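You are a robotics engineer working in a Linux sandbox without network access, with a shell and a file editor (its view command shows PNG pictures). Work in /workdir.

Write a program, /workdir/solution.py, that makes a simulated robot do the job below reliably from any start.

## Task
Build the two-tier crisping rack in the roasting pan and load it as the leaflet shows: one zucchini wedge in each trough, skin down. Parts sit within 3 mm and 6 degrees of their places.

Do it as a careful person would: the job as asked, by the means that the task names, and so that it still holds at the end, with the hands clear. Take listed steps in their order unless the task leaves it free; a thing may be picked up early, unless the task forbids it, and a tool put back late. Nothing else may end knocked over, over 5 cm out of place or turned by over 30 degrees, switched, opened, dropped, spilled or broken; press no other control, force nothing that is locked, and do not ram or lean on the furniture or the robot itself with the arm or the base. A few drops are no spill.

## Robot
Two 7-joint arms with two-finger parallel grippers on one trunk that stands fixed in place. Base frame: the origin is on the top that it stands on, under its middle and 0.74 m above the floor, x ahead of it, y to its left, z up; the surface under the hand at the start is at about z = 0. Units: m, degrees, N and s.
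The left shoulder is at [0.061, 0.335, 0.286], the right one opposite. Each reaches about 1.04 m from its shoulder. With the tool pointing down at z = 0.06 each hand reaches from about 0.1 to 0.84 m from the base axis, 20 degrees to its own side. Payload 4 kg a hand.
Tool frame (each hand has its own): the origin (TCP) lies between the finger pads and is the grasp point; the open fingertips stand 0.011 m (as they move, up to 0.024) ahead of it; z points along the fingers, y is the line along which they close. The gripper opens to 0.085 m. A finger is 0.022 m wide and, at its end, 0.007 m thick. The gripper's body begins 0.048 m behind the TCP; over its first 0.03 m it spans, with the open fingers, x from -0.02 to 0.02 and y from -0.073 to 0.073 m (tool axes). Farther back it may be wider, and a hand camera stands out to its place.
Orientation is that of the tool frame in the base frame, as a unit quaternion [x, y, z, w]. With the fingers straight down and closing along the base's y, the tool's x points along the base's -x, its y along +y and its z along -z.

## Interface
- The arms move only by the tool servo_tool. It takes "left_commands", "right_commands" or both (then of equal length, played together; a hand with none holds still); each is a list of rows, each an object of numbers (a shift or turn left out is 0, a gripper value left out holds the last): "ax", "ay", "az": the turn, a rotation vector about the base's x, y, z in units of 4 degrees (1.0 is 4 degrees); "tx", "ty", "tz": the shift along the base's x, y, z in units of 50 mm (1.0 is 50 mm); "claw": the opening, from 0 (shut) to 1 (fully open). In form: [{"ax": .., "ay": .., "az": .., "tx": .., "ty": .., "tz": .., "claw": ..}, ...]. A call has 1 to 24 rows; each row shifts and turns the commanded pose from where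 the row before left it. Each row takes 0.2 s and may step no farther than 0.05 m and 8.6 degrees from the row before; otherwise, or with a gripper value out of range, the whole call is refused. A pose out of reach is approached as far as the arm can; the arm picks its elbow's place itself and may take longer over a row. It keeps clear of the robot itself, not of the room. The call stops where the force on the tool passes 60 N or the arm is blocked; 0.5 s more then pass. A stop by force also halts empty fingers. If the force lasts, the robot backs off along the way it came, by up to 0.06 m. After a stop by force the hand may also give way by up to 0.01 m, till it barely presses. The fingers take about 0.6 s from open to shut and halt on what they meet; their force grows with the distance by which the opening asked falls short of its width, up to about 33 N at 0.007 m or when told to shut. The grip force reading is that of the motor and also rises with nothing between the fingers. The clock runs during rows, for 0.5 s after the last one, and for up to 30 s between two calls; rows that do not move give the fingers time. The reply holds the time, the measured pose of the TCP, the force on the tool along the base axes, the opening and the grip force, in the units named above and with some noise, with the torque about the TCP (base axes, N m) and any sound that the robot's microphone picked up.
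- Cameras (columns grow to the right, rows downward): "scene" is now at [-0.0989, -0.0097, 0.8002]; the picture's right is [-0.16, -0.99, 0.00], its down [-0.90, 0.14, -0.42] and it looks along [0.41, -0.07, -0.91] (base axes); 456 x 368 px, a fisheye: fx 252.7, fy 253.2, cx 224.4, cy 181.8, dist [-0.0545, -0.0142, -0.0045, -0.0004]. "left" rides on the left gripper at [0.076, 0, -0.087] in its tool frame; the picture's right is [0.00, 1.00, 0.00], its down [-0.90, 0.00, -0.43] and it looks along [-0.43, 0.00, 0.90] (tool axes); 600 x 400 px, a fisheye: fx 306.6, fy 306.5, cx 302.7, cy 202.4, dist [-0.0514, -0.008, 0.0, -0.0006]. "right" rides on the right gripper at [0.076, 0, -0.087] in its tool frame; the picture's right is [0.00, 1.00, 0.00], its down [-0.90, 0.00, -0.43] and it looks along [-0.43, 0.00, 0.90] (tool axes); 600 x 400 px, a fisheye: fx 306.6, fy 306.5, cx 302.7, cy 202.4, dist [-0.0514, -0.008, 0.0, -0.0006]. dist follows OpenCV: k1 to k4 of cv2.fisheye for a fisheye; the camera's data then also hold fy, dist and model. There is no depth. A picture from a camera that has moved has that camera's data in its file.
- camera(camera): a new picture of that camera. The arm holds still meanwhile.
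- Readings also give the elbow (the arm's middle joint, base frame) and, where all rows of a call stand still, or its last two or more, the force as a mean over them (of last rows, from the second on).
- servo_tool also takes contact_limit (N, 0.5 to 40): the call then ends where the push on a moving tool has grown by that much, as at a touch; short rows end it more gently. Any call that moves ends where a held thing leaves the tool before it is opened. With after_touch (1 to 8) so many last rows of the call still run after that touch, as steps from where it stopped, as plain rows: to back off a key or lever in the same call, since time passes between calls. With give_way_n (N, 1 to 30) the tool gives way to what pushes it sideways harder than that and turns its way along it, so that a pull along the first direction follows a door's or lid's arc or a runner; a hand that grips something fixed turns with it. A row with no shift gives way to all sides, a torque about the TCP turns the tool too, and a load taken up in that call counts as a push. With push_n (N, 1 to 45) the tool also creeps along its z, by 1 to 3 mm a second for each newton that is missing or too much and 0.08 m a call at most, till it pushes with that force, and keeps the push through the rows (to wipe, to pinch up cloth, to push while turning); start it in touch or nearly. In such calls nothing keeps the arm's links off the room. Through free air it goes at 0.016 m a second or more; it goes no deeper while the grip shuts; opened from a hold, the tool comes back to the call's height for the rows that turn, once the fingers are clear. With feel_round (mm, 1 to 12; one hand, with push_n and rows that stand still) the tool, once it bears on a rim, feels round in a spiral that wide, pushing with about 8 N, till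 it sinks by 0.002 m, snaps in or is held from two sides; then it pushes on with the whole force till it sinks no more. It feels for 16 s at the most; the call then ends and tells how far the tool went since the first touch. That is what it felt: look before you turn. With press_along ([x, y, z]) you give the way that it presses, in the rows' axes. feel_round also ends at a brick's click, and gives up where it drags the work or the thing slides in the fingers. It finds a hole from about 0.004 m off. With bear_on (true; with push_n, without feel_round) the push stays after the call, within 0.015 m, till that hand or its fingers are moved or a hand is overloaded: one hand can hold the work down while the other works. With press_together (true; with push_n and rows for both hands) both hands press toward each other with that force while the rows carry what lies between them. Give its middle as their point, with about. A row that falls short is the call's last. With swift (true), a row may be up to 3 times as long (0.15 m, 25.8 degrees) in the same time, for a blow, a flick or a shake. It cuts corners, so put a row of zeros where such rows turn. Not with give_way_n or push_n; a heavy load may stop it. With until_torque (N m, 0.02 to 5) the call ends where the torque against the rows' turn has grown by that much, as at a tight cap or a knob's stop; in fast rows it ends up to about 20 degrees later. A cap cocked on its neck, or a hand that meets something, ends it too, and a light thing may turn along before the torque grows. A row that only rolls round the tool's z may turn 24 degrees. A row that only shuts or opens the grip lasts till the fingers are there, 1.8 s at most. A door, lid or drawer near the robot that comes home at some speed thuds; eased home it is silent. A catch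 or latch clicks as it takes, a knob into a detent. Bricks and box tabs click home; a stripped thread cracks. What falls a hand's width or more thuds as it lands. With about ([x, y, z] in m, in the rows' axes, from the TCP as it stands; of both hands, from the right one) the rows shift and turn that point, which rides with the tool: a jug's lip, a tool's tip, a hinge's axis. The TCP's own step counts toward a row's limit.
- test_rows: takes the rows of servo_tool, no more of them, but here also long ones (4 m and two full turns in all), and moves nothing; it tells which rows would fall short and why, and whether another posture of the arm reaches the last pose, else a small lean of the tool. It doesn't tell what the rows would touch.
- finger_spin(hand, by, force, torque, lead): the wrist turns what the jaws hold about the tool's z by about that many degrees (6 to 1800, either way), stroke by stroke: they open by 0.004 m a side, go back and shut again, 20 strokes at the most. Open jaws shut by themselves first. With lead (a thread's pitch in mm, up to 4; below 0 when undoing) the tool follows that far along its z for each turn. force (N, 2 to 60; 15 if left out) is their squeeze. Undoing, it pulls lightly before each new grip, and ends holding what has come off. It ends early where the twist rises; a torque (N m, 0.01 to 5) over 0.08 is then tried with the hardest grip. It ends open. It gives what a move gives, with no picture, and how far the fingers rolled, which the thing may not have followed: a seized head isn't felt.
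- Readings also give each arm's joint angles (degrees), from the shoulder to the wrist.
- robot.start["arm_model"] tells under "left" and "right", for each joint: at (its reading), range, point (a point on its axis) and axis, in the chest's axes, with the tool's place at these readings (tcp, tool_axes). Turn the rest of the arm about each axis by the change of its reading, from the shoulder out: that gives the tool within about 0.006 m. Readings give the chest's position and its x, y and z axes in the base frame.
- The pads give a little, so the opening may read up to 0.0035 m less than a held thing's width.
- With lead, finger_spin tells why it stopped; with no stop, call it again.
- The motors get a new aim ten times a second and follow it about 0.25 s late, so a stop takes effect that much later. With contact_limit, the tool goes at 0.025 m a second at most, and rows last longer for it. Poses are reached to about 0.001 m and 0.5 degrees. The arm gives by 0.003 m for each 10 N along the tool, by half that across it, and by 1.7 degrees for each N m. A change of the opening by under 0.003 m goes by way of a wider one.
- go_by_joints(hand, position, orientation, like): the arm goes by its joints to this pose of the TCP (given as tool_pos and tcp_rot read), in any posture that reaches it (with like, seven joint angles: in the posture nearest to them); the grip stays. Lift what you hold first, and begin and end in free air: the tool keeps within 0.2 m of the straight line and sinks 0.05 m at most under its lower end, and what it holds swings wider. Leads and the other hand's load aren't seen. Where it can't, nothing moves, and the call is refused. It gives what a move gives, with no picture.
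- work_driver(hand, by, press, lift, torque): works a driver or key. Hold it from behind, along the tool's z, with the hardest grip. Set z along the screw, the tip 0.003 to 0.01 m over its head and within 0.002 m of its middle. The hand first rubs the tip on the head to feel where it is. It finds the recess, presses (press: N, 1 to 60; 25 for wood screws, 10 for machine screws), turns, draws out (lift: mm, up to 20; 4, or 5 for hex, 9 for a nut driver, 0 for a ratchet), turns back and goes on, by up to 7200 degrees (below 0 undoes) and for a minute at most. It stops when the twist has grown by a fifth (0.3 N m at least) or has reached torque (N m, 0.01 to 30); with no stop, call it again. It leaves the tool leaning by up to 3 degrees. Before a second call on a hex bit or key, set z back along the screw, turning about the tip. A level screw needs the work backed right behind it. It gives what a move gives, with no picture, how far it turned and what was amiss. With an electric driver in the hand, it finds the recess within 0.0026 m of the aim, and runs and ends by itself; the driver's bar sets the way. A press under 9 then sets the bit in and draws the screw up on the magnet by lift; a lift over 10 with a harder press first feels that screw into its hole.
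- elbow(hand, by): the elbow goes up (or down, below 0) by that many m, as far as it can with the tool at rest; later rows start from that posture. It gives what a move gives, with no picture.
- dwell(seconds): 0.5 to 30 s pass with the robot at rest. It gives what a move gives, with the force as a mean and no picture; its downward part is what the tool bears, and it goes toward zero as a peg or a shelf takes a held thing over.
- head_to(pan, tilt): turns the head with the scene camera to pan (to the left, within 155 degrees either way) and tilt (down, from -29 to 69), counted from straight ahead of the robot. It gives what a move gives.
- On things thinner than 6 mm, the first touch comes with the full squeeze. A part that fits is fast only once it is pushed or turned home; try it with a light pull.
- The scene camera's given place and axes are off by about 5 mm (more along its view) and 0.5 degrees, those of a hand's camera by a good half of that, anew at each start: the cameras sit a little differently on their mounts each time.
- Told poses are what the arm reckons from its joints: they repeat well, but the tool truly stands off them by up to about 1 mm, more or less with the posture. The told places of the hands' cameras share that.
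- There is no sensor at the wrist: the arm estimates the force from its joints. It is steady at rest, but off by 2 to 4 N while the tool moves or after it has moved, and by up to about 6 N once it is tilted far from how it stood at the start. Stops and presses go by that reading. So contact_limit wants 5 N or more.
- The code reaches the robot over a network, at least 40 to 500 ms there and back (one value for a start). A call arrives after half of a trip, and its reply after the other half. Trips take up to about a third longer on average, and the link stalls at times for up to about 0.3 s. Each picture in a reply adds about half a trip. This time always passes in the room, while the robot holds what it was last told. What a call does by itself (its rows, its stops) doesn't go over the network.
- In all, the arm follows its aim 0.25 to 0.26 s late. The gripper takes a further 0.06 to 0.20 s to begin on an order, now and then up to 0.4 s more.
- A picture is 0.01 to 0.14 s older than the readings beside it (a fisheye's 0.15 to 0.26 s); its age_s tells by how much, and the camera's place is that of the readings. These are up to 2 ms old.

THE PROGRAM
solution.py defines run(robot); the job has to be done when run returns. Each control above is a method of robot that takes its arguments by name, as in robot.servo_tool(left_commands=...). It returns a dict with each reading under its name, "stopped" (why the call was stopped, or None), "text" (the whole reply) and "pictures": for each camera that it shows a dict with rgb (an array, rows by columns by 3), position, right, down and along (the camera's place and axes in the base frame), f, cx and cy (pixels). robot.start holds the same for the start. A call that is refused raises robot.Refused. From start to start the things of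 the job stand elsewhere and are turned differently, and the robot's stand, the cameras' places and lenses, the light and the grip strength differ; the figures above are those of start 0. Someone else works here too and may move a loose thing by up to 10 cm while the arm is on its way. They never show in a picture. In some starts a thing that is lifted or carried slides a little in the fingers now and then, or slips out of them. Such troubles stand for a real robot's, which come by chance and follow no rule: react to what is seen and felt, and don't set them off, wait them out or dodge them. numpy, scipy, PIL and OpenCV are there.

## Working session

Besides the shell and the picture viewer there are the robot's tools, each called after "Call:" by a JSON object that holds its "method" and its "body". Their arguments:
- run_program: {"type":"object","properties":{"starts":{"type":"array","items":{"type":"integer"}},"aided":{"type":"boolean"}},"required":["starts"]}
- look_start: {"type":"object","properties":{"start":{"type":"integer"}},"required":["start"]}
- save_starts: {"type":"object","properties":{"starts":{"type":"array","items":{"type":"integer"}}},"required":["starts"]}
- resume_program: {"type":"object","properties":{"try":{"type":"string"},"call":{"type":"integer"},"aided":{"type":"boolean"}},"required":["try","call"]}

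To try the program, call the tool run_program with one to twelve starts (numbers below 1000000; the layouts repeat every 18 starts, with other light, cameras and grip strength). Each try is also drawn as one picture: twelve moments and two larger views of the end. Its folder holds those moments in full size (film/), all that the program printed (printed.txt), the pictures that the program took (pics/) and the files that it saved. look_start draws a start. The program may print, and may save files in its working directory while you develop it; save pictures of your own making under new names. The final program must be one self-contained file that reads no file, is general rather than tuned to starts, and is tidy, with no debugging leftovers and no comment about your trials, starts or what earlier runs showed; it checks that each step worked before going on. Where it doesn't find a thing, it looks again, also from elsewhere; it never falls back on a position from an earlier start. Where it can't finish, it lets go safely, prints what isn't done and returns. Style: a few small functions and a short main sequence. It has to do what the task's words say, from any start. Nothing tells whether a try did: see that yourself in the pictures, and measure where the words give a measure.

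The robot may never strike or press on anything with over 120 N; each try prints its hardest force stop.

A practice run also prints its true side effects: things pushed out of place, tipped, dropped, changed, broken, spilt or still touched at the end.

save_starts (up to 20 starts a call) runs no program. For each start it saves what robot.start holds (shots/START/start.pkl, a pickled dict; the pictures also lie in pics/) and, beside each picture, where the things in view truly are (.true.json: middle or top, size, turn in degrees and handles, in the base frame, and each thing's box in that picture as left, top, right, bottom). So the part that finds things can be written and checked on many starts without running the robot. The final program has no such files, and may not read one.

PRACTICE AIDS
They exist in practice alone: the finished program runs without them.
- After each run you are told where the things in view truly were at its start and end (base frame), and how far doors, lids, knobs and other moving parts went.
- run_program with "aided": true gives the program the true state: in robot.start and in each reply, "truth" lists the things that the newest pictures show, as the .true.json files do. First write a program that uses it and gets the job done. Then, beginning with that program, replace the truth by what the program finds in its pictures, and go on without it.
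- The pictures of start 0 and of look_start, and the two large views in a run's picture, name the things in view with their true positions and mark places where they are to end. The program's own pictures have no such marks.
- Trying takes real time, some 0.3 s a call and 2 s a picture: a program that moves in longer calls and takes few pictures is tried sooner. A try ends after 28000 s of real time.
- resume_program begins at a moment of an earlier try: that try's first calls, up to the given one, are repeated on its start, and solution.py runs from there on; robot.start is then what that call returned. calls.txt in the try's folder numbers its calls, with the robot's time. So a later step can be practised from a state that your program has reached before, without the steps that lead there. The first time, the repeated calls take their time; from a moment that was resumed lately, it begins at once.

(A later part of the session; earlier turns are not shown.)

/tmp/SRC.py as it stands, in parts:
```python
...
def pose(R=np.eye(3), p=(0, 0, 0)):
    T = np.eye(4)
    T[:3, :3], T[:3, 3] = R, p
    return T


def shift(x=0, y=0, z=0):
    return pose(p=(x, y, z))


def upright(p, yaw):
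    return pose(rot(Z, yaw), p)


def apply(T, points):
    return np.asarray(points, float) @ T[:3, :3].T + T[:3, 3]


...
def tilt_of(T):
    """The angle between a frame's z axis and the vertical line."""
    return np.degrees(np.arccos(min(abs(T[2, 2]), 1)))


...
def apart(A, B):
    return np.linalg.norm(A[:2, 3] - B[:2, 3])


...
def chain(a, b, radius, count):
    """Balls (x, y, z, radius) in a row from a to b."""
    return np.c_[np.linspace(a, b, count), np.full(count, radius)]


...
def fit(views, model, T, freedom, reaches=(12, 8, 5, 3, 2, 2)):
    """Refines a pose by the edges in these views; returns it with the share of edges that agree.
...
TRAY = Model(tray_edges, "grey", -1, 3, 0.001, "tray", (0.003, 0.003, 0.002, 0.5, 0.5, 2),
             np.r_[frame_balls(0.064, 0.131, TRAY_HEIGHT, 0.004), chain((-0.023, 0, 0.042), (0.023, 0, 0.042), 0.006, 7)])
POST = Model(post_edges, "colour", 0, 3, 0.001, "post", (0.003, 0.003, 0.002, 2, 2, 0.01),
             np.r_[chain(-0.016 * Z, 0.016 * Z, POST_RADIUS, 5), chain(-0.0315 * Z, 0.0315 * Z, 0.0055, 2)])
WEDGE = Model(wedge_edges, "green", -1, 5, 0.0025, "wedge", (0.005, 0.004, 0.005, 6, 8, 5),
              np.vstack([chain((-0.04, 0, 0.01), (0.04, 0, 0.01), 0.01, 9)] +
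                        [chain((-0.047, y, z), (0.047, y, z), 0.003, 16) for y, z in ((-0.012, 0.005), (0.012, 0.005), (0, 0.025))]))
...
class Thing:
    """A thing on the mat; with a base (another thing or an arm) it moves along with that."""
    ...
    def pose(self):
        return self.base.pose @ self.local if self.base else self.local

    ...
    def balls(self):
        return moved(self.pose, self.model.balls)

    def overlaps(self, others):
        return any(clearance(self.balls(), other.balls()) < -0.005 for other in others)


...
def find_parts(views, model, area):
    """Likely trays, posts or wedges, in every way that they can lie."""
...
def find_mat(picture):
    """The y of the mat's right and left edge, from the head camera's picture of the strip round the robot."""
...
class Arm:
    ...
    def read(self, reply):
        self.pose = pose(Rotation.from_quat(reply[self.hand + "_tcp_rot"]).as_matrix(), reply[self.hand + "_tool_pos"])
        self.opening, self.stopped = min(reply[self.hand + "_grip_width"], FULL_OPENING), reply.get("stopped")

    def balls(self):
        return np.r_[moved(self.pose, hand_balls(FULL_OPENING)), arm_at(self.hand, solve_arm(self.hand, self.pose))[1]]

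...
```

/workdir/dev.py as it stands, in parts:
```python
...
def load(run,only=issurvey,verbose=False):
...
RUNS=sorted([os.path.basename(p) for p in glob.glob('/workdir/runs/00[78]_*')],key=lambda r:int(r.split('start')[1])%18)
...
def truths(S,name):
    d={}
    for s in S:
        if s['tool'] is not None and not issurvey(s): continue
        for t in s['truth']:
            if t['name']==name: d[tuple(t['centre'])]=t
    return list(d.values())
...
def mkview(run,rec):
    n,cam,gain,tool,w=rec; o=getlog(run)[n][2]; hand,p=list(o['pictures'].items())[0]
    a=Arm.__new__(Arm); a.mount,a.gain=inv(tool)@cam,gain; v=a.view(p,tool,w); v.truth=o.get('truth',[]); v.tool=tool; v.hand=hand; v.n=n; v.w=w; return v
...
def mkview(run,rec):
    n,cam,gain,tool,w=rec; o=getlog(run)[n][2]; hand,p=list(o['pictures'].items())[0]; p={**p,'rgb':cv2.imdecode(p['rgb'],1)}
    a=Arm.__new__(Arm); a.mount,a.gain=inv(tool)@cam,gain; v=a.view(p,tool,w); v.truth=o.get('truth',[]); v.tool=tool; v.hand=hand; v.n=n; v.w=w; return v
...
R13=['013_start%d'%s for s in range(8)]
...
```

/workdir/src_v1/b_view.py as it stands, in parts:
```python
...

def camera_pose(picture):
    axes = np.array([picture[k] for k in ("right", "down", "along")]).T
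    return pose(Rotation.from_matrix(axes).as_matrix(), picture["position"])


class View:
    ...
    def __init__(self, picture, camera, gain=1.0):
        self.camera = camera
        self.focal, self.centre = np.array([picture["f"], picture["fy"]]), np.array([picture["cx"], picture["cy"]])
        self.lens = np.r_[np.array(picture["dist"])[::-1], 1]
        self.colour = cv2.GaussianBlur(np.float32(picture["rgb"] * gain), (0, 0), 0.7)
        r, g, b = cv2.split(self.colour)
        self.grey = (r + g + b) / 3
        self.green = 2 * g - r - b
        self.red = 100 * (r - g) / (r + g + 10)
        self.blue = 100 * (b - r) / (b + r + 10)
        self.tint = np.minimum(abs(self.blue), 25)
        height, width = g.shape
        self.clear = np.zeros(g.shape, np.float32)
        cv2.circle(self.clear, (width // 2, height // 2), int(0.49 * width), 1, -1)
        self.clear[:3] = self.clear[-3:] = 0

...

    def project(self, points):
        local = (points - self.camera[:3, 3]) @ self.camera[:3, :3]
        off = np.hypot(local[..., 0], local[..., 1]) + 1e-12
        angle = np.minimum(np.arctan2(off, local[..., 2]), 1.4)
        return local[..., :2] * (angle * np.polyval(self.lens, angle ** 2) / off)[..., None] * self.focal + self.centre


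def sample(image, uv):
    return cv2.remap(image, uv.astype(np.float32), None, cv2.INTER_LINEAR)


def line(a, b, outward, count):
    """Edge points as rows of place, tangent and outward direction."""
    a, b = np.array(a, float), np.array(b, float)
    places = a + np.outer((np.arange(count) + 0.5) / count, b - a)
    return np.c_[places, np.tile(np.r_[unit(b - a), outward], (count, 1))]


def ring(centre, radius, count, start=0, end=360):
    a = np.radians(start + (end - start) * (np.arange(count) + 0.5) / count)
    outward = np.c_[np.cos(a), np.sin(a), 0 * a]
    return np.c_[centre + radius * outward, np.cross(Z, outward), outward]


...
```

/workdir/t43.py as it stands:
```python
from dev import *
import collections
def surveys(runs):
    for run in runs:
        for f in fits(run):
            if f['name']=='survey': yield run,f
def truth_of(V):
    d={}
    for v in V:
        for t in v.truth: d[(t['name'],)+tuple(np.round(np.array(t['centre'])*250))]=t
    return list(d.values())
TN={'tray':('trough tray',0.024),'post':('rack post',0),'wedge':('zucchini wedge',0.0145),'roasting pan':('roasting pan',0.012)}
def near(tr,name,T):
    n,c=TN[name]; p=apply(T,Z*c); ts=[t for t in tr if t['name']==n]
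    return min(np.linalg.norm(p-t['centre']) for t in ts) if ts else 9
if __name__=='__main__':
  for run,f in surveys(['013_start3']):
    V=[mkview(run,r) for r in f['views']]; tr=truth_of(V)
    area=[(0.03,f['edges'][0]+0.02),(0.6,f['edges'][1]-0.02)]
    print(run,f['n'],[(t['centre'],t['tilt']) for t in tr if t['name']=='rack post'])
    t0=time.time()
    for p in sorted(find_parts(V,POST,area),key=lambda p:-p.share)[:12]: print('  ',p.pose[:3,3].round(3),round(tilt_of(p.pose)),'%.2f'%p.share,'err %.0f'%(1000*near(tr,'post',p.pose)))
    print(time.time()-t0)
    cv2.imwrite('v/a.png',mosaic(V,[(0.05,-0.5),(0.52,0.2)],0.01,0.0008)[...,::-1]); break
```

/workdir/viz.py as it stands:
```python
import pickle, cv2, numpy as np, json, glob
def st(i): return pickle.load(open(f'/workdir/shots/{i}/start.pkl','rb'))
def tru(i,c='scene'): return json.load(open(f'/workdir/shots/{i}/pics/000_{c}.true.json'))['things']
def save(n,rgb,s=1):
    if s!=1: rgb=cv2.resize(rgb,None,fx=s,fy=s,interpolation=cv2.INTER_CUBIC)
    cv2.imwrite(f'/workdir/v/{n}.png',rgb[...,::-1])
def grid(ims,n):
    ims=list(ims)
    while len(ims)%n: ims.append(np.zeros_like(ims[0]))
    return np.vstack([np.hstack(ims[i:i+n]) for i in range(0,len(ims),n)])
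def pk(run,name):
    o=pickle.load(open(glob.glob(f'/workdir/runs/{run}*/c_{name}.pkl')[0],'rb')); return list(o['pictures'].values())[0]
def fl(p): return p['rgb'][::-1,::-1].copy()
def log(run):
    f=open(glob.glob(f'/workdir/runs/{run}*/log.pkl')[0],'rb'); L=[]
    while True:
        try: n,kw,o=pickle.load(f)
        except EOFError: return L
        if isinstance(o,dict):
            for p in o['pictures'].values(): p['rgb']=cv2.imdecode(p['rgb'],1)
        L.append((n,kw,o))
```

```bash
cd /workdir; cp -r src src_v1; python3 - <<'EOF'
import re
def sub(path,a,b,n=1):
    s=open(path).read(); assert a in s,(path,a); open(path,'w').write(s.replace(a,b) if n==0 else s.replace(a,b,n))
sub('src/b_view.py',"""        self.blue = 100 * (b - r) / (b + r + 10)
""","""        self.cold = b - r
        self.blue = 100 * (b - r) / (b + r + 10)
""")
sub('src/b_view.py',"""    def project(self, points):""",'''    def without_cloth(self):
        view = copy(self)
        view.clear = self.clear * (cv2.erode(self.red, np.ones((7, 7), np.uint8)) < CLOTH_RED)
        return view

    def project(self, points):''')
sub('src/b_view.py',"""def camera_pose(picture):""","""CLOTH_RED, WEDGE_GREEN, MAT_BLUE = 16, 20, 10


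def camera_pose(picture):""")
sub('src/b_view.py',"""def line(a, b, outward, count):""",'''def coverage(views, points, channel, least):
    """For each point, the share of the views that show this much of a colour there."""
    pixels = [view.project(points)[None] for view in views]
    seen = np.vstack([sample(view.clear, uv) > 0.99 for view, uv in zip(views, pixels)])
    shown = np.vstack([sample(getattr(view, channel), uv) > least for view, uv in zip(views, pixels)])
    return (seen & shown).sum(0) / np.maximum(seen.sum(0), 1)


def line(a, b, outward, count):''')
EOF
cat > t45.py <<'EOF'
from t43 import *
def allsurveys():
    for run in RUNS:
        V,S=load(run); e=find_mat([s for s in S if s['cam']=='scene'][0]['pic'])
        yield run,0,V,sum([truths(S,n) for n in ('rack post','zucchini wedge','trough tray','roasting pan')],[]),e
    for run,f in surveys(R13):
        if run[-1] in '2347' and f['n']>100 and f['n']%3: continue
        V=[mkview(run,r) for r in f['views']]; yield run,f['n'],V,truth_of(V),f['edges']
if __name__=='__main__':
  out=[]
  for run,n,V,tr,e in allsurveys():
    area=[(0.03,e[0]+0.02),(0.6,e[1]-0.02)]
    for model in (WEDGE,POST):
        Vm=[v.without_cloth() for v in V] if model is WEDGE else V
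        for p in find_parts(Vm,model,area):
            if p.share<0.35: continue
            nv=sorted(V,key=lambda v:apart(v.camera,p.pose))[:5]
            if model is WEDGE:
                pts=apply(p.pose,chain((-0.042,0,0.017),(0.042,0,0.017),0,9)[:,:3])
                f=[coverage(nv,pts,'green',g).mean() for g in (15,20,28)]+[coverage(nv,pts,'red',16).mean()]
            else:
                pts=ring(p.pose[:3,3]*[1,1,0],0.03,16)[:,:3]
                f=[coverage(nv,pts,'blue',10).mean(),coverage(nv,p.balls()[:5,:3],'blue',10).mean(),coverage(nv,p.balls()[:5,:3],'green',20).mean()]
            out.append((run,n,model.name,p.pose,p.share,near(tr,model.name,p.pose),f))
    pickle.dump(out,open('cands.pkl','wb'))
EOF
time python3 t45.py
```

```text
real	5m12.905s
user	5m12.478s
sys	0m4.404s
```

```bash
cd /workdir; cat > t46.py <<'EOF'
from dev import *
C=pickle.load(open('cands.pkl','rb'))
W=[c for c in C if c[2]=='wedge']
good=[c for c in W if c[5]<0.006 and tilt_of(c[3])<35]; 
print(len(good),'true: lowest green');
for c in sorted(good,key=lambda c:c[6][1])[:14]: print(c[0],c[1],c[3][:3,3].round(3),'%.2f'%c[4],np.round(c[6],2))
print('cloth'); 
for c in sorted(good,key=lambda c:-c[6][3])[:16]: print(c[0],c[1],c[3][:3,3].round(3),'%.2f err %.0f'%(c[4],c[5]*1000),np.round(c[6],2))
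print('ghosts')
for c in sorted([c for c in W if c[5]>0.07],key=lambda c:-c[4])[:12]: print(c[0],c[1],c[3][:3,3].round(3),'%.2f'%c[4],np.round(c[6],2))
print('green ghosts')
for c in sorted([c for c in W if c[5]>0.07 and c[6][1]>0.3],key=lambda c:-c[4])[:6]: print(c[0],c[1],c[3][:3,3].round(3),'%.2f'%c[4],np.round(c[6],2))
P=[c for c in C if c[2]=='post']
print('true posts')
for c in sorted([c for c in P if c[5]<0.006],key=lambda c:c[4]+0.2*c[6][0])[:12]: print(c[0],c[1],c[3][:3,3].round(3),round(tilt_of(c[3])),'%.2f'%c[4],np.round(c[6],2))
print('ghost posts')
for c in sorted([c for c in P if c[5]>0.04 and c[6][2]<0.15],key=lambda c:-(c[4]+0.2*c[6][0]-0.3*c[6][1]))[:16]: print(c[0],c[1],c[3][:3,3].round(3),round(tilt_of(c[3])),'%.2f'%c[4],np.round(c[6],2))
EOF
python3 t46.py
```

```text
676 true: lowest green
013_start4 591 [0.309 0.306 0.012] 0.73 [0.72 0.56 0.42 0.  ]
013_start5 881 [0.366 0.344 0.023] 0.40 [0.61 0.61 0.61 0.25]
013_start5 719 [0.366 0.344 0.023] 0.40 [0.67 0.64 0.61 0.25]
013_start5 1253 [0.365 0.344 0.024] 0.38 [0.67 0.64 0.64 0.25]
013_start5 1469 [0.366 0.344 0.023] 0.39 [0.64 0.64 0.61 0.25]
013_start5 1146 [0.366 0.344 0.023] 0.40 [0.67 0.64 0.62 0.2 ]
013_start5 991 [0.366 0.343 0.025] 0.39 [0.76 0.67 0.64 0.2 ]
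013_start5 1315 [0.366 0.344 0.024] 0.38 [0.67 0.67 0.62 0.2 ]
013_start5 1389 [0.366 0.344 0.024] 0.39 [0.76 0.69 0.64 0.2 ]
013_start5 595 [0.305 0.452 0.009] 0.74 [0.75 0.69 0.67 0.11]
007_start41 0 [0.303 0.451 0.01 ] 0.74 [0.74 0.7  0.67 0.07]
013_start5 54 [0.305 0.452 0.01 ] 0.71 [0.74 0.72 0.69 0.09]
013_start5 54 [0.305 0.452 0.01 ] 0.71 [0.74 0.72 0.69 0.09]
013_start5 595 [0.305 0.452 0.009] 0.73 [0.75 0.72 0.67 0.11]
cloth
013_start5 719 [0.366 0.344 0.023] 0.40 err 4 [0.67 0.64 0.61 0.25]
013_start5 881 [0.366 0.344 0.023] 0.40 err 4 [0.61 0.61 0.61 0.25]
013_start5 1253 [0.365 0.344 0.024] 0.38 err 3 [0.67 0.64 0.64 0.25]
013_start5 1469 [0.366 0.344 0.023] 0.39 err 5 [0.64 0.64 0.61 0.25]
013_start5 791 [0.366 0.344 0.026] 0.37 err 2 [0.78 0.76 0.67 0.2 ]
013_start5 991 [0.366 0.343 0.025] 0.39 err 2 [0.76 0.67 0.64 0.2 ]
013_start5 1146 [0.366 0.344 0.023] 0.40 err 4 [0.67 0.64 0.62 0.2 ]
013_start5 1315 [0.366 0.344 0.024] 0.38 err 3 [0.67 0.67 0.62 0.2 ]
013_start5 1389 [0.366 0.344 0.024] 0.39 err 3 [0.76 0.69 0.64 0.2 ]
013_start5 595 [0.305 0.452 0.009] 0.74 err 3 [0.75 0.69 0.67 0.11]
013_start5 595 [0.305 0.452 0.009] 0.73 err 3 [0.75 0.72 0.67 0.11]
013_start5 54 [0.305 0.452 0.01 ] 0.71 err 2 [0.74 0.72 0.69 0.09]
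013_start5 54 [0.305 0.452 0.01 ] 0.71 err 2 [0.74 0.72 0.69 0.09]
007_start41 0 [0.303 0.451 0.01 ] 0.74 err 2 [0.74 0.7  0.67 0.07]
007_start36 0 [ 0.448 -0.05  -0.004] 0.84 err 5 [1. 1. 1. 0.]
007_start36 0 [0.279 0.104 0.013] 0.90 err 1 [1. 1. 1. 0.]
ghosts
013_start5 1469 [ 0.477 -0.328  0.08 ] 0.44 [0.   0.   0.   0.27]
013_start5 881 [ 0.477 -0.311  0.078] 0.42 [0.   0.   0.   0.28]
013_start5 719 [ 0.477 -0.313  0.079] 0.42 [0.   0.   0.   0.28]
013_start0 657 [ 0.496 -0.427  0.001] 0.40 [0. 0. 0. 0.]
013_start1 655 [ 0.496 -0.338  0.001] 0.40 [0. 0. 0. 0.]
013_start5 719 [ 0.495 -0.325  0.002] 0.40 [0. 0. 0. 0.]
013_start5 881 [ 0.495 -0.331  0.   ] 0.39 [0. 0. 0. 0.]
013_start5 791 [ 0.489 -0.325  0.091] 0.39 [0.   0.   0.   0.46]
013_start5 991 [ 0.476 -0.309  0.081] 0.39 [0.   0.   0.   0.28]
013_start5 1389 [ 0.477 -0.31   0.079] 0.39 [0.   0.   0.   0.28]
013_start5 991 [ 0.488 -0.322  0.092] 0.39 [0.   0.   0.   0.44]
013_start5 1315 [ 0.477 -0.3    0.078] 0.38 [0.   0.   0.   0.25]
green ghosts
007_start49 0 [0.413 0.093 0.092] 0.36 [0.89 0.89 0.83 0.  ]
007_start49 0 [0.172 0.058 0.076] 0.36 [0.89 0.89 0.89 0.  ]
true posts
013_start3 60 [ 0.146 -0.394  0.007] 89 0.54 [0.61 0.   0.  ]
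007_start36 0 [ 0.144 -0.323  0.035] 0 0.55 [0.74 0.3  0.  ]
008_start53 0 [ 0.191 -0.517  0.049] 1 0.72 [0.11 0.   0.  ]
013_start7 60 [ 0.181 -0.102  0.034] 1 0.62 [0.71 0.4  0.  ]
007_start39 0 [ 0.147 -0.396  0.008] 89 0.64 [0.64 0.   0.  ]
007_start43 0 [ 0.186 -0.411  0.035] 1 0.66 [0.62 0.   0.  ]
013_start4 1056 [0.358 0.394 0.043] 2 0.77 [0.2 0.1 0.1]
013_start4 795 [0.358 0.394 0.042] 2 0.77 [0.2 0.1 0.1]
007_start51 0 [ 0.105 -0.123  0.036] 1 0.62 [0.98 0.87 0.  ]
013_start2 60 [ 0.266 -0.712  0.036] 1 0.71 [0.57 0.   0.  ]
013_start2 135 [ 0.266 -0.712  0.036] 1 0.71 [0.56 0.   0.  ]
013_start7 60 [ 0.107 -0.05   0.036] 0 0.64 [0.92 0.67 0.  ]
ghost posts
008_start40 0 [ 0.281 -0.039  0.021] 90 0.90 [0. 0. 0.]
008_start44 0 [ 0.279 -0.041  0.008] 90 0.79 [0. 0. 0.]
013_start7 729 [0.234 0.008 0.046] 6 0.70 [0.38 0.   0.  ]
013_start5 595 [ 0.288 -0.08   0.049] 4 0.73 [0. 0. 0.]
007_start50 0 [ 0.233 -0.034  0.036] 9 0.69 [0.08 0.   0.  ]
013_start7 1143 [0.229 0.127 0.047] 5 0.63 [0.35 0.   0.  ]
007_start37 0 [0.391 0.163 0.01 ] 88 0.62 [0.41 0.   0.  ]
013_start5 595 [ 0.255 -0.078  0.047] 5 0.64 [0.31 0.   0.  ]
008_start53 0 [0.381 0.068 0.015] 89 0.62 [0.4 0.  0. ]
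008_start52 0 [ 0.326 -0.07   0.049] 2 0.62 [0.38 0.   0.  ]
008_start40 0 [ 0.445 -0.048  0.049] 2 0.70 [0. 0. 0.]
013_start6 680 [ 0.322 -0.188  0.052] 3 0.69 [0.   0.   0.05]
008_start52 0 [ 0.361 -0.104  0.022] 90 0.69 [0. 0. 0.]
013_start5 1315 [ 0.253 -0.024  0.044] 8 0.64 [0.25 0.   0.  ]
013_start5 1146 [0.252 0.389 0.007] 89 0.61 [0.36 0.   0.  ]
013_start7 729 [0.279 0.011 0.048] 1 0.68 [0. 0. 0.]
```

```bash
cd /workdir; cat > t47.py <<'EOF'
from t45 import *
C=pickle.load(open('cands.pkl','rb')); out=[]
for run,n,V,tr,e in allsurveys():
    others=[c for c in C if c[:2]==(run,n) and c[2]=='wedge' and c[5]<0.006]
    obs=[Thing(WEDGE,c[3]) for c in others]+[Thing(TRAY,upright(np.array(t['centre'])-0.024*Z,t['yaw']+90)) for t in tr if t['name']=='trough tray']
    for c in C:
        if c[:2]!=(run,n): continue
        nv=sorted(V,key=lambda v:apart(v.camera,c[3]))[:7]
        if c[2]=='post' and c[4]>0.45 and not Thing(POST,c[3]).overlaps(obs):
            null=np.mean([fit(nv,POST,shift(x,y)@c[3],[1e-5]*6,(2,))[1] for x,y in product((-0.005,0.005),repeat=2)])
            out.append(c+(null,))
        if c[2]=='wedge' and c[5]<0.006 and n==0:
            pts=apply(c[3],[(x,y,0.015) for x in np.linspace(-0.045,0.045,10) for y in (-0.009,0.009)])
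            cv=coverage(nv[:3],pts,'red',16)
            if cv.mean()>0.005: print(run,int(run.split('start')[1])%18,c[3][:3,3].round(3),'%.2f'%c[4],'%.3f'%cv.mean(),cv.reshape(-1,2).sum(1).round(1))
pickle.dump(out,open('cands2.pkl','wb'))
for name,f in (('share',lambda c:c[4]),('null',lambda c:c[4]-c[7]),('both',lambda c:c[4]-c[7]+0.1*c[6][0])):
    print(name,'true',np.round(sorted(f(c) for c in out if c[5]<0.006)[:12],2),'ghost',np.round(sorted(f(c) for c in out if c[5]>0.04)[-12:],2))
EOF
time python3 t47.py | uniq
```

```text
007_start36 0 [0.328 0.354 0.008] 0.82 0.050 [0. 0. 0. 0. 0. 0. 0. 1. 0. 0.]
007_start36 0 [0.328 0.354 0.008] 0.81 0.050 [0. 0. 0. 0. 0. 0. 0. 1. 0. 0.]
007_start41 5 [0.303 0.451 0.01 ] 0.74 0.325 [2.  0.5 2.  2.  0.  0.  0.  0.  0.  0. ]
007_start41 5 [0.311 0.454 0.03 ] 0.53 0.225 [1.5 1.  1.  1.  0.  0.  0.  0.  0.  0. ]
007_start49 13 [0.331 0.448 0.016] 0.73 0.050 [0.3 0.  0.7 0.  0.  0.  0.  0.  0.  0. ]
007_start49 13 [0.339 0.45  0.034] 0.42 0.067 [0.7 0.  0.7 0.  0.  0.  0.  0.  0.  0. ]
share true [0.54 0.55 0.62 0.62 0.64 0.64 0.65 0.66 0.68 0.69 0.7  0.71] ghost [0.67 0.67 0.67 0.68 0.68 0.69 0.69 0.69 0.7  0.73 0.79 0.9 ]
null true [0.19 0.23 0.27 0.3  0.3  0.3  0.33 0.34 0.35 0.35 0.35 0.37] ghost [0.24 0.24 0.25 0.26 0.26 0.27 0.27 0.27 0.28 0.3  0.31 0.33]
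both true [0.25 0.32 0.34 0.36 0.37 0.38 0.39 0.41 0.41 0.41 0.41 0.42] ghost [0.28 0.29 0.29 0.29 0.29 0.3  0.3  0.31 0.31 0.31 0.32 0.34]
real	0m24.116s
user	0m23.274s
sys	0m0.963s
```

```bash
cd /workdir && cat mk.sh && wc -l src/*.py && cat src/a_geom.py src/b_view.py src/c_models.py
```

```text
#!/bin/bash
cd /workdir; cat src/[a-z]_*.py > solution.py; [ "$1" = final ] || cat dbg_tail.py $1 >> solution.py; python3 -c "import ast;ast.parse(open('solution.py').read())" && wc -l solution.py
  182 src/a_geom.py
  140 src/b_view.py
  137 src/c_models.py
   66 src/d_find.py
   94 src/e_scene.py
  113 src/f_arm.py
  188 src/g_plan.py
  163 src/h_cell.py
  244 src/i_job.py
 1327 total
"""Builds the two-tier crisping rack in the roasting pan and loads it with zucchini wedges."""
from collections import namedtuple
from copy import copy
from functools import lru_cache, partial
from itertools import islice, product

import cv2
import numpy as np
from scipy.spatial.distance import cdist
from scipy.spatial.transform import Rotation

# ---------------------------------------------------------------- poses (4 x 4, m, degrees)

X, Y, Z = np.eye(3)
SIGNS = (-1, 1)


def turn(vector):
    return cv2.Rodrigues(np.asarray(vector, float))[0]


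def rot(axis, degrees):
    return turn(axis * np.radians(degrees))


def pose(R=np.eye(3), p=(0, 0, 0)):
    T = np.eye(4)
    T[:3, :3], T[:3, 3] = R, p
    return T


def shift(x=0, y=0, z=0):
    return pose(p=(x, y, z))


def upright(p, yaw):
    return pose(rot(Z, yaw), p)


def apply(T, points):
    return np.asarray(points, float) @ T[:3, :3].T + T[:3, 3]


def inv(T):
    return np.linalg.inv(T)


def yaw_of(T):
    return np.degrees(np.arctan2(T[1, 0], T[0, 0]))


def tilt_of(T):
    """The angle between a frame's z axis and the vertical line."""
    return np.degrees(np.arccos(min(abs(T[2, 2]), 1)))


def rotation_between(A, B):
    return np.degrees(Rotation.from_matrix(B[:3, :3] @ A[:3, :3].T).as_rotvec())


def angle_between(A, B):
    return np.degrees(np.arccos(np.clip(((A[:3, :3] * B[:3, :3]).sum() - 1) / 2, -1, 1)))


def between(A, B, share):
    return pose(turn(np.radians(rotation_between(A, B)) * share) @ A[:3, :3], A[:3, 3] + (B - A)[:3, 3] * share)


def at_height(T, z):
    return shift(z=z - T[2, 3]) @ T


def apart(A, B):
    return np.linalg.norm(A[:2, 3] - B[:2, 3])


def unit(v):
    return v / (np.linalg.norm(v, axis=-1, keepdims=True) + 1e-12)


def chain(a, b, radius, count):
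    """Balls (x, y, z, radius) in a row from a to b."""
    return np.c_[np.linspace(a, b, count), np.full(count, radius)]


def moved(T, balls):
    return np.c_[apply(T, balls[:, :3]), balls[:, 3]]


def lowest(balls):
    return (balls[:, 2] - balls[:, 3]).min()


def clearance(balls, others, rise=0.0):
    """The least gap between two sets of balls while the first is raised by up to rise."""
    others = others[((others[:, :2] > balls[:, :2].min(0) - 0.12) & (others[:, :2] < balls[:, :2].max(0) + 0.12)).all(1)]
    above = np.maximum(abs(balls[:, 2, None] + rise / 2 - others[:, 2]) - rise / 2, 0)
    gaps = np.sqrt(cdist(balls[:, :2], others[:, :2], "sqeuclidean") + above ** 2) - balls[:, 3, None] - others[:, 3]
    return gaps.min(initial=0.1)


# ---------------------------------------------------------------- the robot's body

SIDE = {"left": 1, "right": -1}
UPPER_ARM, FOREARM, WRIST_TO_TCP = 0.4208, 0.3143, 0.3095
FULL_OPENING = 0.085
HAND_CAMERA = np.array([0.076, 0, -0.087])
MAST = np.r_[chain((0, 0, 0), (0, 0, 0.11), 0.047, 6), chain((0, 0, 0.14), (-0.1, 0, 0.8), 0.04, 20)]


def shoulder(hand):
    return np.array([0.06, 0.33 * SIDE[hand], 0.286])


def arm_base(hand):
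    return chain(shoulder(hand) * [1, 1, 0], shoulder(hand), 0.05, 12)


def solve_arm(hand, tool):
    """Swing, lift, bend and three wrist angles of the elbow-up posture."""
    d = tool[:3, 3] - WRIST_TO_TCP * tool[:3, 2] - shoulder(hand)
    bend = np.arccos(np.clip((d @ d - UPPER_ARM ** 2 - FOREARM ** 2) / (2 * UPPER_ARM * FOREARM), -1, 1))
    lift = np.arctan2(np.hypot(*d[:2]), d[2]) - np.arctan2(FOREARM * np.sin(bend), UPPER_ARM + FOREARM * np.cos(bend))
    swing = np.arctan2(d[1], d[0])
    M = (turn(Z * swing) @ turn(Y * (lift + bend))).T @ tool[:3, :3] * [-1, -1, 1]
    wrist = np.arctan2(M[1, 2], M[0, 2]), np.arccos(np.clip(M[2, 2], -1, 1)), np.arctan2(M[2, 1], -M[2, 0])
    return np.degrees([swing, lift, bend, *wrist])


def arm_at(hand, q):
    """The tool's pose and balls along both links for these angles."""
    upper = rot(Z, q[0]) @ rot(Y, q[1])
    fore = upper @ rot(Y, q[2])
    R = fore @ rot(Z, q[3]) @ rot(Y, q[4]) @ rot(Z, q[5] + 180)
    elbow = shoulder(hand) + UPPER_ARM * upper[:, 2]
    wrist = elbow + FOREARM * fore[:, 2]
    links = np.r_[chain(shoulder(hand), elbow, 0.058, 9)[1:], chain(elbow, wrist, 0.05, 8)]
    return pose(R, wrist + WRIST_TO_TCP * R[:, 2]), links


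def joint_margin(q):
    return np.minimum(q - (-120, -45, 14, -110, 12, -162), (120, 105, 143, 110, 112, 162) - q).min()


def overhead(hand, T, z):
    """The pose raised to this height and drawn toward the shoulder as far as the arm's reach needs."""
    T = at_height(T, z)
    d = apply(T, -WRIST_TO_TCP * Z) - shoulder(hand)
    return shift(*unit(d[:2]) * min(np.sqrt(0.725 ** 2 - d[2] ** 2) - np.hypot(*d[:2]), 0)) @ T


def pointing_down(p, yaw, lean=0):
    """A tool pose; at yaw 0 the camera is on the far side, and a lean above 0 lowers it."""
    return pose(rot(Z, yaw) @ rot(Y, lean) @ np.diag([1.0, -1, -1]), p)


def fingertip(opening):
    """How far the fingertips stand ahead of the TCP."""
    return np.sqrt(0.0575 ** 2 - (opening / 2 - 0.0057) ** 2) - 0.033


@lru_cache
def finger_balls(opening):
    y, z = opening / 2, fingertip(opening)
    return np.vstack([chain((-0.0075, s * (y + 0.0035), z - 0.0035), (0.0075, s * (y + 0.0035), z - 0.0035), 0.0035, 4)
                      for s in SIGNS] +
                     [chain((x, s * (y + 0.0065), z - 0.0125), (x, s * (y + 0.0065), z - 0.035), 0.0068, 4)
                      for s in SIGNS for x in (-0.0055, 0.0055)])


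@lru_cache
def hand_balls(opening):
    """The linkage, the gripper's body, the camera and the wrist, in the tool frame."""
    y, z = opening / 2, fingertip(opening)
    balls = [chain((0, 0, -0.085), (0, 0, -0.28), 0.044, 8), chain((-0.04, 0, -0.085), (-0.04, 0, -0.11), 0.02, 2),
             chain((0.04, 0, -0.112), (0.08, 0, -0.098), 0.02, 3), chain((0.055, -0.035, -0.16), (0.055, 0.035, -0.16), 0.022, 4)]
    for s, x in product(SIGNS, (-0.009, 0.009)):
        balls += [chain((x, s * (y + 0.025), z - 0.051), (x, s * 0.062, z - 0.095), 0.008, 6),
                  chain((x * 1.3, s * (y + 0.008), z - 0.044), (x * 1.3, s * 0.0132, -0.077), 0.008, 6)]
    return np.vstack(balls)


# ---------------------------------------------------------------- pictures and model fitting

CLOTH_RED, WEDGE_GREEN, MAT_BLUE = 16, 20, 10


def camera_pose(picture):
    axes = np.array([picture[k] for k in ("right", "down", "along")]).T
    return pose(Rotation.from_matrix(axes).as_matrix(), picture["position"])


class View:
    """One fisheye picture with its camera's pose, its colour channels and a mask of the usable pixels."""

    def __init__(self, picture, camera, gain=1.0):
        self.camera = camera
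        self.focal, self.centre = np.array([picture["f"], picture["fy"]]), np.array([picture["cx"], picture["cy"]])
        self.lens = np.r_[np.array(picture["dist"])[::-1], 1]
        self.colour = cv2.GaussianBlur(np.float32(picture["rgb"] * gain), (0, 0), 0.7)
        r, g, b = cv2.split(self.colour)
        self.grey = (r + g + b) / 3
        self.green = 2 * g - r - b
        self.red = 100 * (r - g) / (r + g + 10)
        self.cold = b - r
        self.blue = 100 * (b - r) / (b + r + 10)
        self.tint = np.minimum(abs(self.blue), 25)
        height, width = g.shape
        self.clear = np.zeros(g.shape, np.float32)
        cv2.circle(self.clear, (width // 2, height // 2), int(0.49 * width), 1, -1)
        self.clear[:3] = self.clear[-3:] = 0

    def hide(self, balls):
        local = apply(inv(self.camera), balls[:, :3])
        distance = np.linalg.norm(local, axis=1)
        ahead = (local[:, 2] > 0.2 * distance) & (distance > 2 * balls[:, 3])
        for (u, v), radius in zip(self.project(balls[ahead, :3]), self.focal[0] * (balls[:, 3] / distance)[ahead]):
            cv2.circle(self.clear, (int(u), int(v)), int(radius) + 5, 0, -1)

    def without(self, things):
        """The same view with these things masked."""
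        view = copy(self)
        view.clear = self.clear.copy()
        for thing in things:
            balls = thing.balls()
            outline = self.project(balls[:, None, :3] + balls[:, None, 3:] * np.r_[np.eye(3), -np.eye(3)])
            cv2.fillConvexPoly(view.clear, cv2.convexHull(np.int32(outline.reshape(-1, 2))), 0)
        return view

    def without_cloth(self):
        view = copy(self)
        view.clear = self.clear * (cv2.erode(self.red, np.ones((7, 7), np.uint8)) < CLOTH_RED)
        return view

    def project(self, points):
        local = (points - self.camera[:3, 3]) @ self.camera[:3, :3]
        off = np.hypot(local[..., 0], local[..., 1]) + 1e-12
        angle = np.minimum(np.arctan2(off, local[..., 2]), 1.4)
        return local[..., :2] * (angle * np.polyval(self.lens, angle ** 2) / off)[..., None] * self.focal + self.centre


def sample(image, uv):
    return cv2.remap(image, uv.astype(np.float32), None, cv2.INTER_LINEAR)


def coverage(views, points, channel, least):
    """For each point, the share of the views that show this much of a colour there."""
    pixels = [view.project(points)[None] for view in views]
    seen = np.vstack([sample(view.clear, uv) > 0.99 for view, uv in zip(views, pixels)])
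    shown = np.vstack([sample(getattr(view, channel), uv) > least for view, uv in zip(views, pixels)])
    return (seen & shown).sum(0) / np.maximum(seen.sum(0), 1)


def line(a, b, outward, count):
    """Edge points as rows of place, tangent and outward direction."""
    a, b = np.array(a, float), np.array(b, float)
    places = a + np.outer((np.arange(count) + 0.5) / count, b - a)
    return np.c_[places, np.tile(np.r_[unit(b - a), outward], (count, 1))]


def ring(centre, radius, count, start=0, end=360):
    a = np.radians(start + (end - start) * (np.arange(count) + 0.5) / count)
    outward = np.c_[np.cos(a), np.sin(a), 0 * a]
    return np.c_[centre + radius * outward, np.cross(Z, outward), outward]


def find_edges(view, model, T, reach):
    """Looks across each model edge, reach pixels either way, for the picture's edge."""
    edges = model.edges(apply(inv(T), view.camera[:3, 3]))
    uv = view.project(apply(T, edges[:, :3]))
    seen = sample(view.clear, uv[None])[0] > 0.99
    if seen.sum() < 4:
        return None
    edges, uv = edges[seen], uv[seen]
    along, outward = (view.project(apply(T, edges[:, :3] + 1e-4 * edges[:, k:k + 3])) - uv for k in (3, 6))
    along = unit(along)
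    normal = along[:, ::-1] * [1, -1]
    normal *= np.where((normal * outward).sum(1) < 0, -1, 1)[:, None]
    steps = np.arange(-reach - 1, reach + 1.1, 0.5)
    grid = uv[:, None] + steps[:, None] * normal[:, None]
    profile = sum(sample(getattr(view, model.channel), grid + k * along[:, None]) for k in (-1.2, 0, 1.2)) / 3
    slope = profile[:, 2:] - profile[:, :-2]
    strength = np.linalg.norm(slope, axis=2) if slope.ndim == 3 else model.sign * slope
    before, here, after = strength[:, :-2], strength[:, 1:-1], strength[:, 2:]
    merit = np.sqrt(np.maximum(here, 0)) * (here >= before) * (here > after) * np.exp(-0.5 * (steps[2:-2] / reach) ** 2)
    best = np.arange(len(uv)), merit.argmax(1)
    offset = steps[2:-2][best[1]] + 0.25 * (before - after)[best] / np.minimum((before - 2 * here + after)[best], -1e-6)
    weight = np.clip(here[best] / model.contrast - 0.5, 0, 1) * (merit[best] > 0)
    return edges[:, :3], normal, np.where(weight > 0, offset, 0), weight


def nudge(step):
    return pose(turn(step[3:]), step[:3])


def fit(views, model, T, freedom, reaches=(12, 8, 5, 3, 2, 2)):
    """Refines a pose by the edges in these views; returns it with the share of edges that agree.

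    freedom: how far the first guess may be off, along (m) and about (degrees) the model's own axes."""
    scale = np.r_[freedom[:3], np.radians(freedom[3:])]
    total, share = np.zeros(6), 0.0
    for reach in reaches:
        rows = []
        for view in views:
            found = find_edges(view, model, T, reach)
            if found is not None:
                points, normal, offset, weight = found
                across = [(view.project(apply(T @ nudge(step), points)) * normal).sum(1) for step in 1e-5 * np.eye(7, 6)]
                rows.append(np.c_[(np.array(across[:6]) - across[6]).T * scale / 1e-5, offset, weight])
        if sum(map(len, rows)) < 12:
            return T, 0.0
        J, offset, weight = np.split(np.vstack(rows), (6, 7), axis=1)
        step = np.zeros((6, 1))
        for width in (1, 0.5, 0.3, 0.25):
            w = 0.5 * weight / (1 + ((offset - J @ step) / (width * reach)) ** 2) ** 2
            step = np.linalg.solve(J.T @ (w * J) + np.eye(6), J.T @ (w * offset) - total[:, None])
        total += step[:, 0]
        T = T @ nudge(step[:, 0] * scale)
        share = float(np.mean(weight * (abs(offset - J @ step) < 1)))
    return T, share


# ---------------------------------------------------------------- the things, each in its own frame

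Model = namedtuple("Model", "edges channel sign contrast blur name freedom balls", defaults=[0.001, None, None, None])

PAN_FLOOR = 0.004
TRAY_HEIGHT = 0.016
HANDLE_TOP = 0.048
SOCKETS = [(x, y) for x in (-0.048, 0.048) for y in (-0.12, 0.12)]
TROUGHS = (-0.036, 0.036, -0.087, 0.087)
TROUGH_FLOOR, TROUGH_DEPTH = 0.0075, 0.0055
POST_BODY, POST_LENGTH, POST_RADIUS = 0.046, 0.074, 0.0095
WEDGE_LENGTH, WEDGE_RADIUS, WEDGE_HALF_ANGLE = 0.0995, 0.029, 32.2
LEAFLET_TOP = np.array([0.125, 0, 0.265])


def pad_edges(eye):
    """The outline of the open finger pads, in the tool's axes and counted from the hand camera."""
    edges = []
    for s in SIGNS:
        edges += [line((-0.0109, s * 0.0427, -0.018), (-0.0109, s * 0.0427, 0.007), -s * Y, 16),
                  line((-0.007, s * 0.0427, 0.0112), (0.007, s * 0.0427, 0.0112), -s * Y, 10),
                  line((0.0087, s * 0.0437, 0.0112), (0.0087, s * 0.0482, 0.0112), Z, 6),
                  line((0.0109, s * 0.0492, 0.003), (0.0109, s * 0.0492, 0.007), s * Y, 4)]
    return np.vstack(edges) - np.r_[HAND_CAMERA, np.zeros(6)]


def pan_edges(eye):
    """The rim's outline where it hides the wall; the origin is under the pan's middle, y runs along it."""
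    edges = []
    for s in SIGNS:
        edges += [line((s * 0.0755, -0.13, 0.023), (s * 0.0755, 0.13, 0.023), s * X, 30),
                  line((-0.036, s * 0.158, 0.023), (0.036, s * 0.158, 0.023), s * Y, 10)]
        edges += [line((k * 0.046, s * 0.144, 0.023), (k * 0.064, s * 0.144, 0.023), s * Y, 4) for k in SIGNS]
    edges = np.vstack(edges)
    return edges[((eye - edges[:, :3]) * edges[:, 6:]).sum(1) < 0.15 * eye[2]]


def tray_edges(eye):
    """The bright tops of sockets and rails; the origin is under the tray's middle, y runs along it."""
    edges = [ring((x, y, TRAY_HEIGHT), radius, 16) for x, y in SOCKETS for radius in (-0.008, 0.011)]
    for s, (x, outward) in product(SIGNS, ((0.057, -X), (0.063, X))):
        edges.append(line((s * x, -0.105, TRAY_HEIGHT), (s * x, 0.105, TRAY_HEIGHT), s * outward, 16))
    return np.vstack(edges)


def handle_edges(eye):
    """The outline of a tray's red handle, in the tray's frame."""
    edges = []
    for s in SIGNS:
        z = HANDLE_TOP if s * eye[1] < 0.006 else 0.014
        edges.append(line((-0.02, s * 0.006, z), (0.02, s * 0.006, z), s * Y, 12))
        x, z = (0.026, 0.0445) if s * eye[0] < 0.04 else (0.031, 0.014)
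        edges.append(line((s * x, -0.005, z), (s * x, 0.005, z), s * X, 6))
    return np.vstack(edges)


def post_edges(eye):
    """What shows of a post's outline and shoulders; the origin is its middle, z runs along it."""
    facing, bearing = np.sign(eye[2]) or 1, np.degrees(np.arctan2(eye[1], eye[0]))
    shoulder, tip = facing * Z * POST_BODY / 2, facing * Z * POST_LENGTH / 2
    edges = [ring(shoulder, POST_RADIUS, 24), ring(tip, 0.0035, 8), ring(-shoulder, POST_RADIUS, 6, bearing - 70, bearing + 70)]
    for s, (radius, start, end, count) in product(SIGNS, ((POST_RADIUS, -0.02, 0.02, 12), (0.0055, 0.025, 0.033, 3),
                                                           (0.0055, -0.033, -0.025, 3))):
        if np.hypot(*eye[:2]) > 0.2 * abs(eye[2]):
            side = rot(Z, bearing + s * np.degrees(np.arccos(radius / np.hypot(*eye[:2])))) @ X
            edges.append(line(radius * side + start * Z, radius * side + end * Z, side, count))
    edges = np.vstack(edges)
    rays = edges[:, None, :3] + unit(eye - edges[:, :3])[:, None] * np.arange(0.001, 0.07, 0.002)[:, None]
    radius = np.select([abs(rays[..., 2]) < POST_BODY / 2, abs(rays[..., 2]) < POST_LENGTH / 2], [POST_RADIUS, 0.0055])
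    return edges[(np.hypot(rays[..., 0], rays[..., 1]) > radius - 0.0003).all(1)]


def shine_edges(eye):
    """The grey stripe that a lying post mirrors upward."""
    return np.vstack([line((0, s * 0.007, -0.023), (0, s * 0.007, 0.023), s * Y, 14) for s in SIGNS] +
                     [line((0, s * 0.004, k * 0.025), (0, s * 0.003, k * 0.036), s * Y, 4) for s in SIGNS for k in SIGNS] +
                     [line((0, -0.003, k * 0.037), (0, 0.003, k * 0.037), k * Z, 3) for k in SIGNS])


def wedge_edges(eye, half_angle=WEDGE_HALF_ANGLE):
    """A wedge's outline; the origin is under its middle when the skin is down, x runs along it."""
    a = np.radians(np.linspace(-half_angle, half_angle, 5))
    corners = np.r_[WEDGE_RADIUS * np.c_[0 * a, np.sin(a), 1 - np.cos(a)], [WEDGE_RADIUS * Z]]
    following, half = np.roll(corners, -1, axis=0), X * WEDGE_LENGTH / 2
    normals = unit(np.cross(following - corners, X))
    facing = ((eye - corners) * normals).sum(1) > 0
    edges = []
    for k, (corner, after) in enumerate(zip(corners, following)):
        if facing[k] != facing[k - 1]:
            edges.append(line(corner - half, corner + half, unit(normals[k] + normals[k - 1]), 24))
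        for s in SIGNS:
            if facing[k] != (s * eye[0] > half[0]):
                edges.append(line(corner + s * half, after + s * half, unit(normals[k] + s * X), 2 if k < 4 else 6))
    return np.vstack(edges)


def platter_edges(eye):
    """The outline of the platter that the wedges are served on; its ribs run along y."""
    return np.vstack([line((s * 0.128, -0.1, 0.014), (s * 0.128, 0.1, 0.014), s * X, 30) for s in SIGNS] +
                     [line((-0.112, s * 0.116, 0.014), (0.112, s * 0.116, 0.014), s * Y, 30) for s in SIGNS])


def leaflet_edges(eye):
    """The foot of the standing leaflet; the origin is its middle, and the leaflet leans toward x."""
    return np.vstack([line(-0.205 * Y, 0.205 * Y, -unit(LEAFLET_TOP), 40)] +
                     [line(s * 0.21 * Y, s * 0.21 * Y + LEAFLET_TOP / 3, s * Y, 10) for s in SIGNS])


def frame_balls(x, y, top, radius):
    """Balls round a rectangle's edge, inside these half sizes."""
    corners = np.array([(1, 1), (-1, 1), (-1, -1), (1, -1), (1, 1)]) * (x - radius, y - radius)
    return np.vstack([chain((*a, top - radius), (*b, top - radius), radius, int(np.hypot(*(b - a)) / radius / 1.4))
                      for a, b in zip(corners, corners[1:])])


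PADS = Model(pad_edges, "grey", 1, 3)
HANDLE = Model(handle_edges, "red", -1, 3, 0.0015)
CAP = Model(lambda eye: ring(Z * POST_BODY / 2, POST_RADIUS, 24), "tint", 1, 2, 0.0015)
SHINE = Model(shine_edges, "tint", 1, 2, 0.0015)
PAN = Model(pan_edges, "blue", 1, 2, 0.003, "roasting pan", (0.004, 0.004, 0.0005, 0.05, 0.05, 2),
            np.vstack([frame_balls(0.0755, 0.144, 0.024, 0.004)] +
                      [chain((-0.036, s * 0.152, 0.018), (0.036, s * 0.152, 0.018), 0.006, 9) for s in SIGNS]))
TRAY = Model(tray_edges, "grey", -1, 3, 0.001, "tray", (0.003, 0.003, 0.002, 0.5, 0.5, 2),
             np.r_[frame_balls(0.064, 0.131, TRAY_HEIGHT, 0.004), chain((-0.023, 0, 0.042), (0.023, 0, 0.042), 0.006, 7)])
POST = Model(post_edges, "colour", 0, 3, 0.001, "post", (0.003, 0.003, 0.002, 2, 2, 0.01),
             np.r_[chain(-0.016 * Z, 0.016 * Z, POST_RADIUS, 5), chain(-0.0315 * Z, 0.0315 * Z, 0.0055, 2)])
WEDGE = Model(wedge_edges, "green", -1, 5, 0.0025, "wedge", (0.005, 0.004, 0.005, 6, 8, 5),
              np.vstack([chain((-0.04, 0, 0.01), (0.04, 0, 0.01), 0.01, 9)] +
                        [chain((-0.047, y, z), (0.047, y, z), 0.003, 16) for y, z in ((-0.012, 0.005), (0.012, 0.005), (0, 0.025))]))
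SHADED_WEDGE = WEDGE._replace(edges=partial(wedge_edges, half_angle=31.3))  # between the fingers it looks narrower
PLATTER = Model(platter_edges, "tint", 1, 2, 0.003, "platter", (0.004, 0.004, 0.0005, 0.05, 0.05, 2),
                np.vstack([frame_balls(0.128, 0.116, 0.015, 0.003)] +
                          [chain((x, -0.11, 0.011), (x, 0.11, 0.011), 0.002, 56) for x in (-0.09, -0.03, 0.03, 0.09)]))
LEAFLET = Model(leaflet_edges, "tint", 1, 2, 0.003, "leaflet", (0.005, 0.02, 0.0005, 0.05, 0.05, 2),
                np.vstack([chain((0.012, y, 0), LEAFLET_TOP + (0.012, y, -0.006), 0.012, 18) for y in np.linspace(-0.2, 0.2, 22)]))
```

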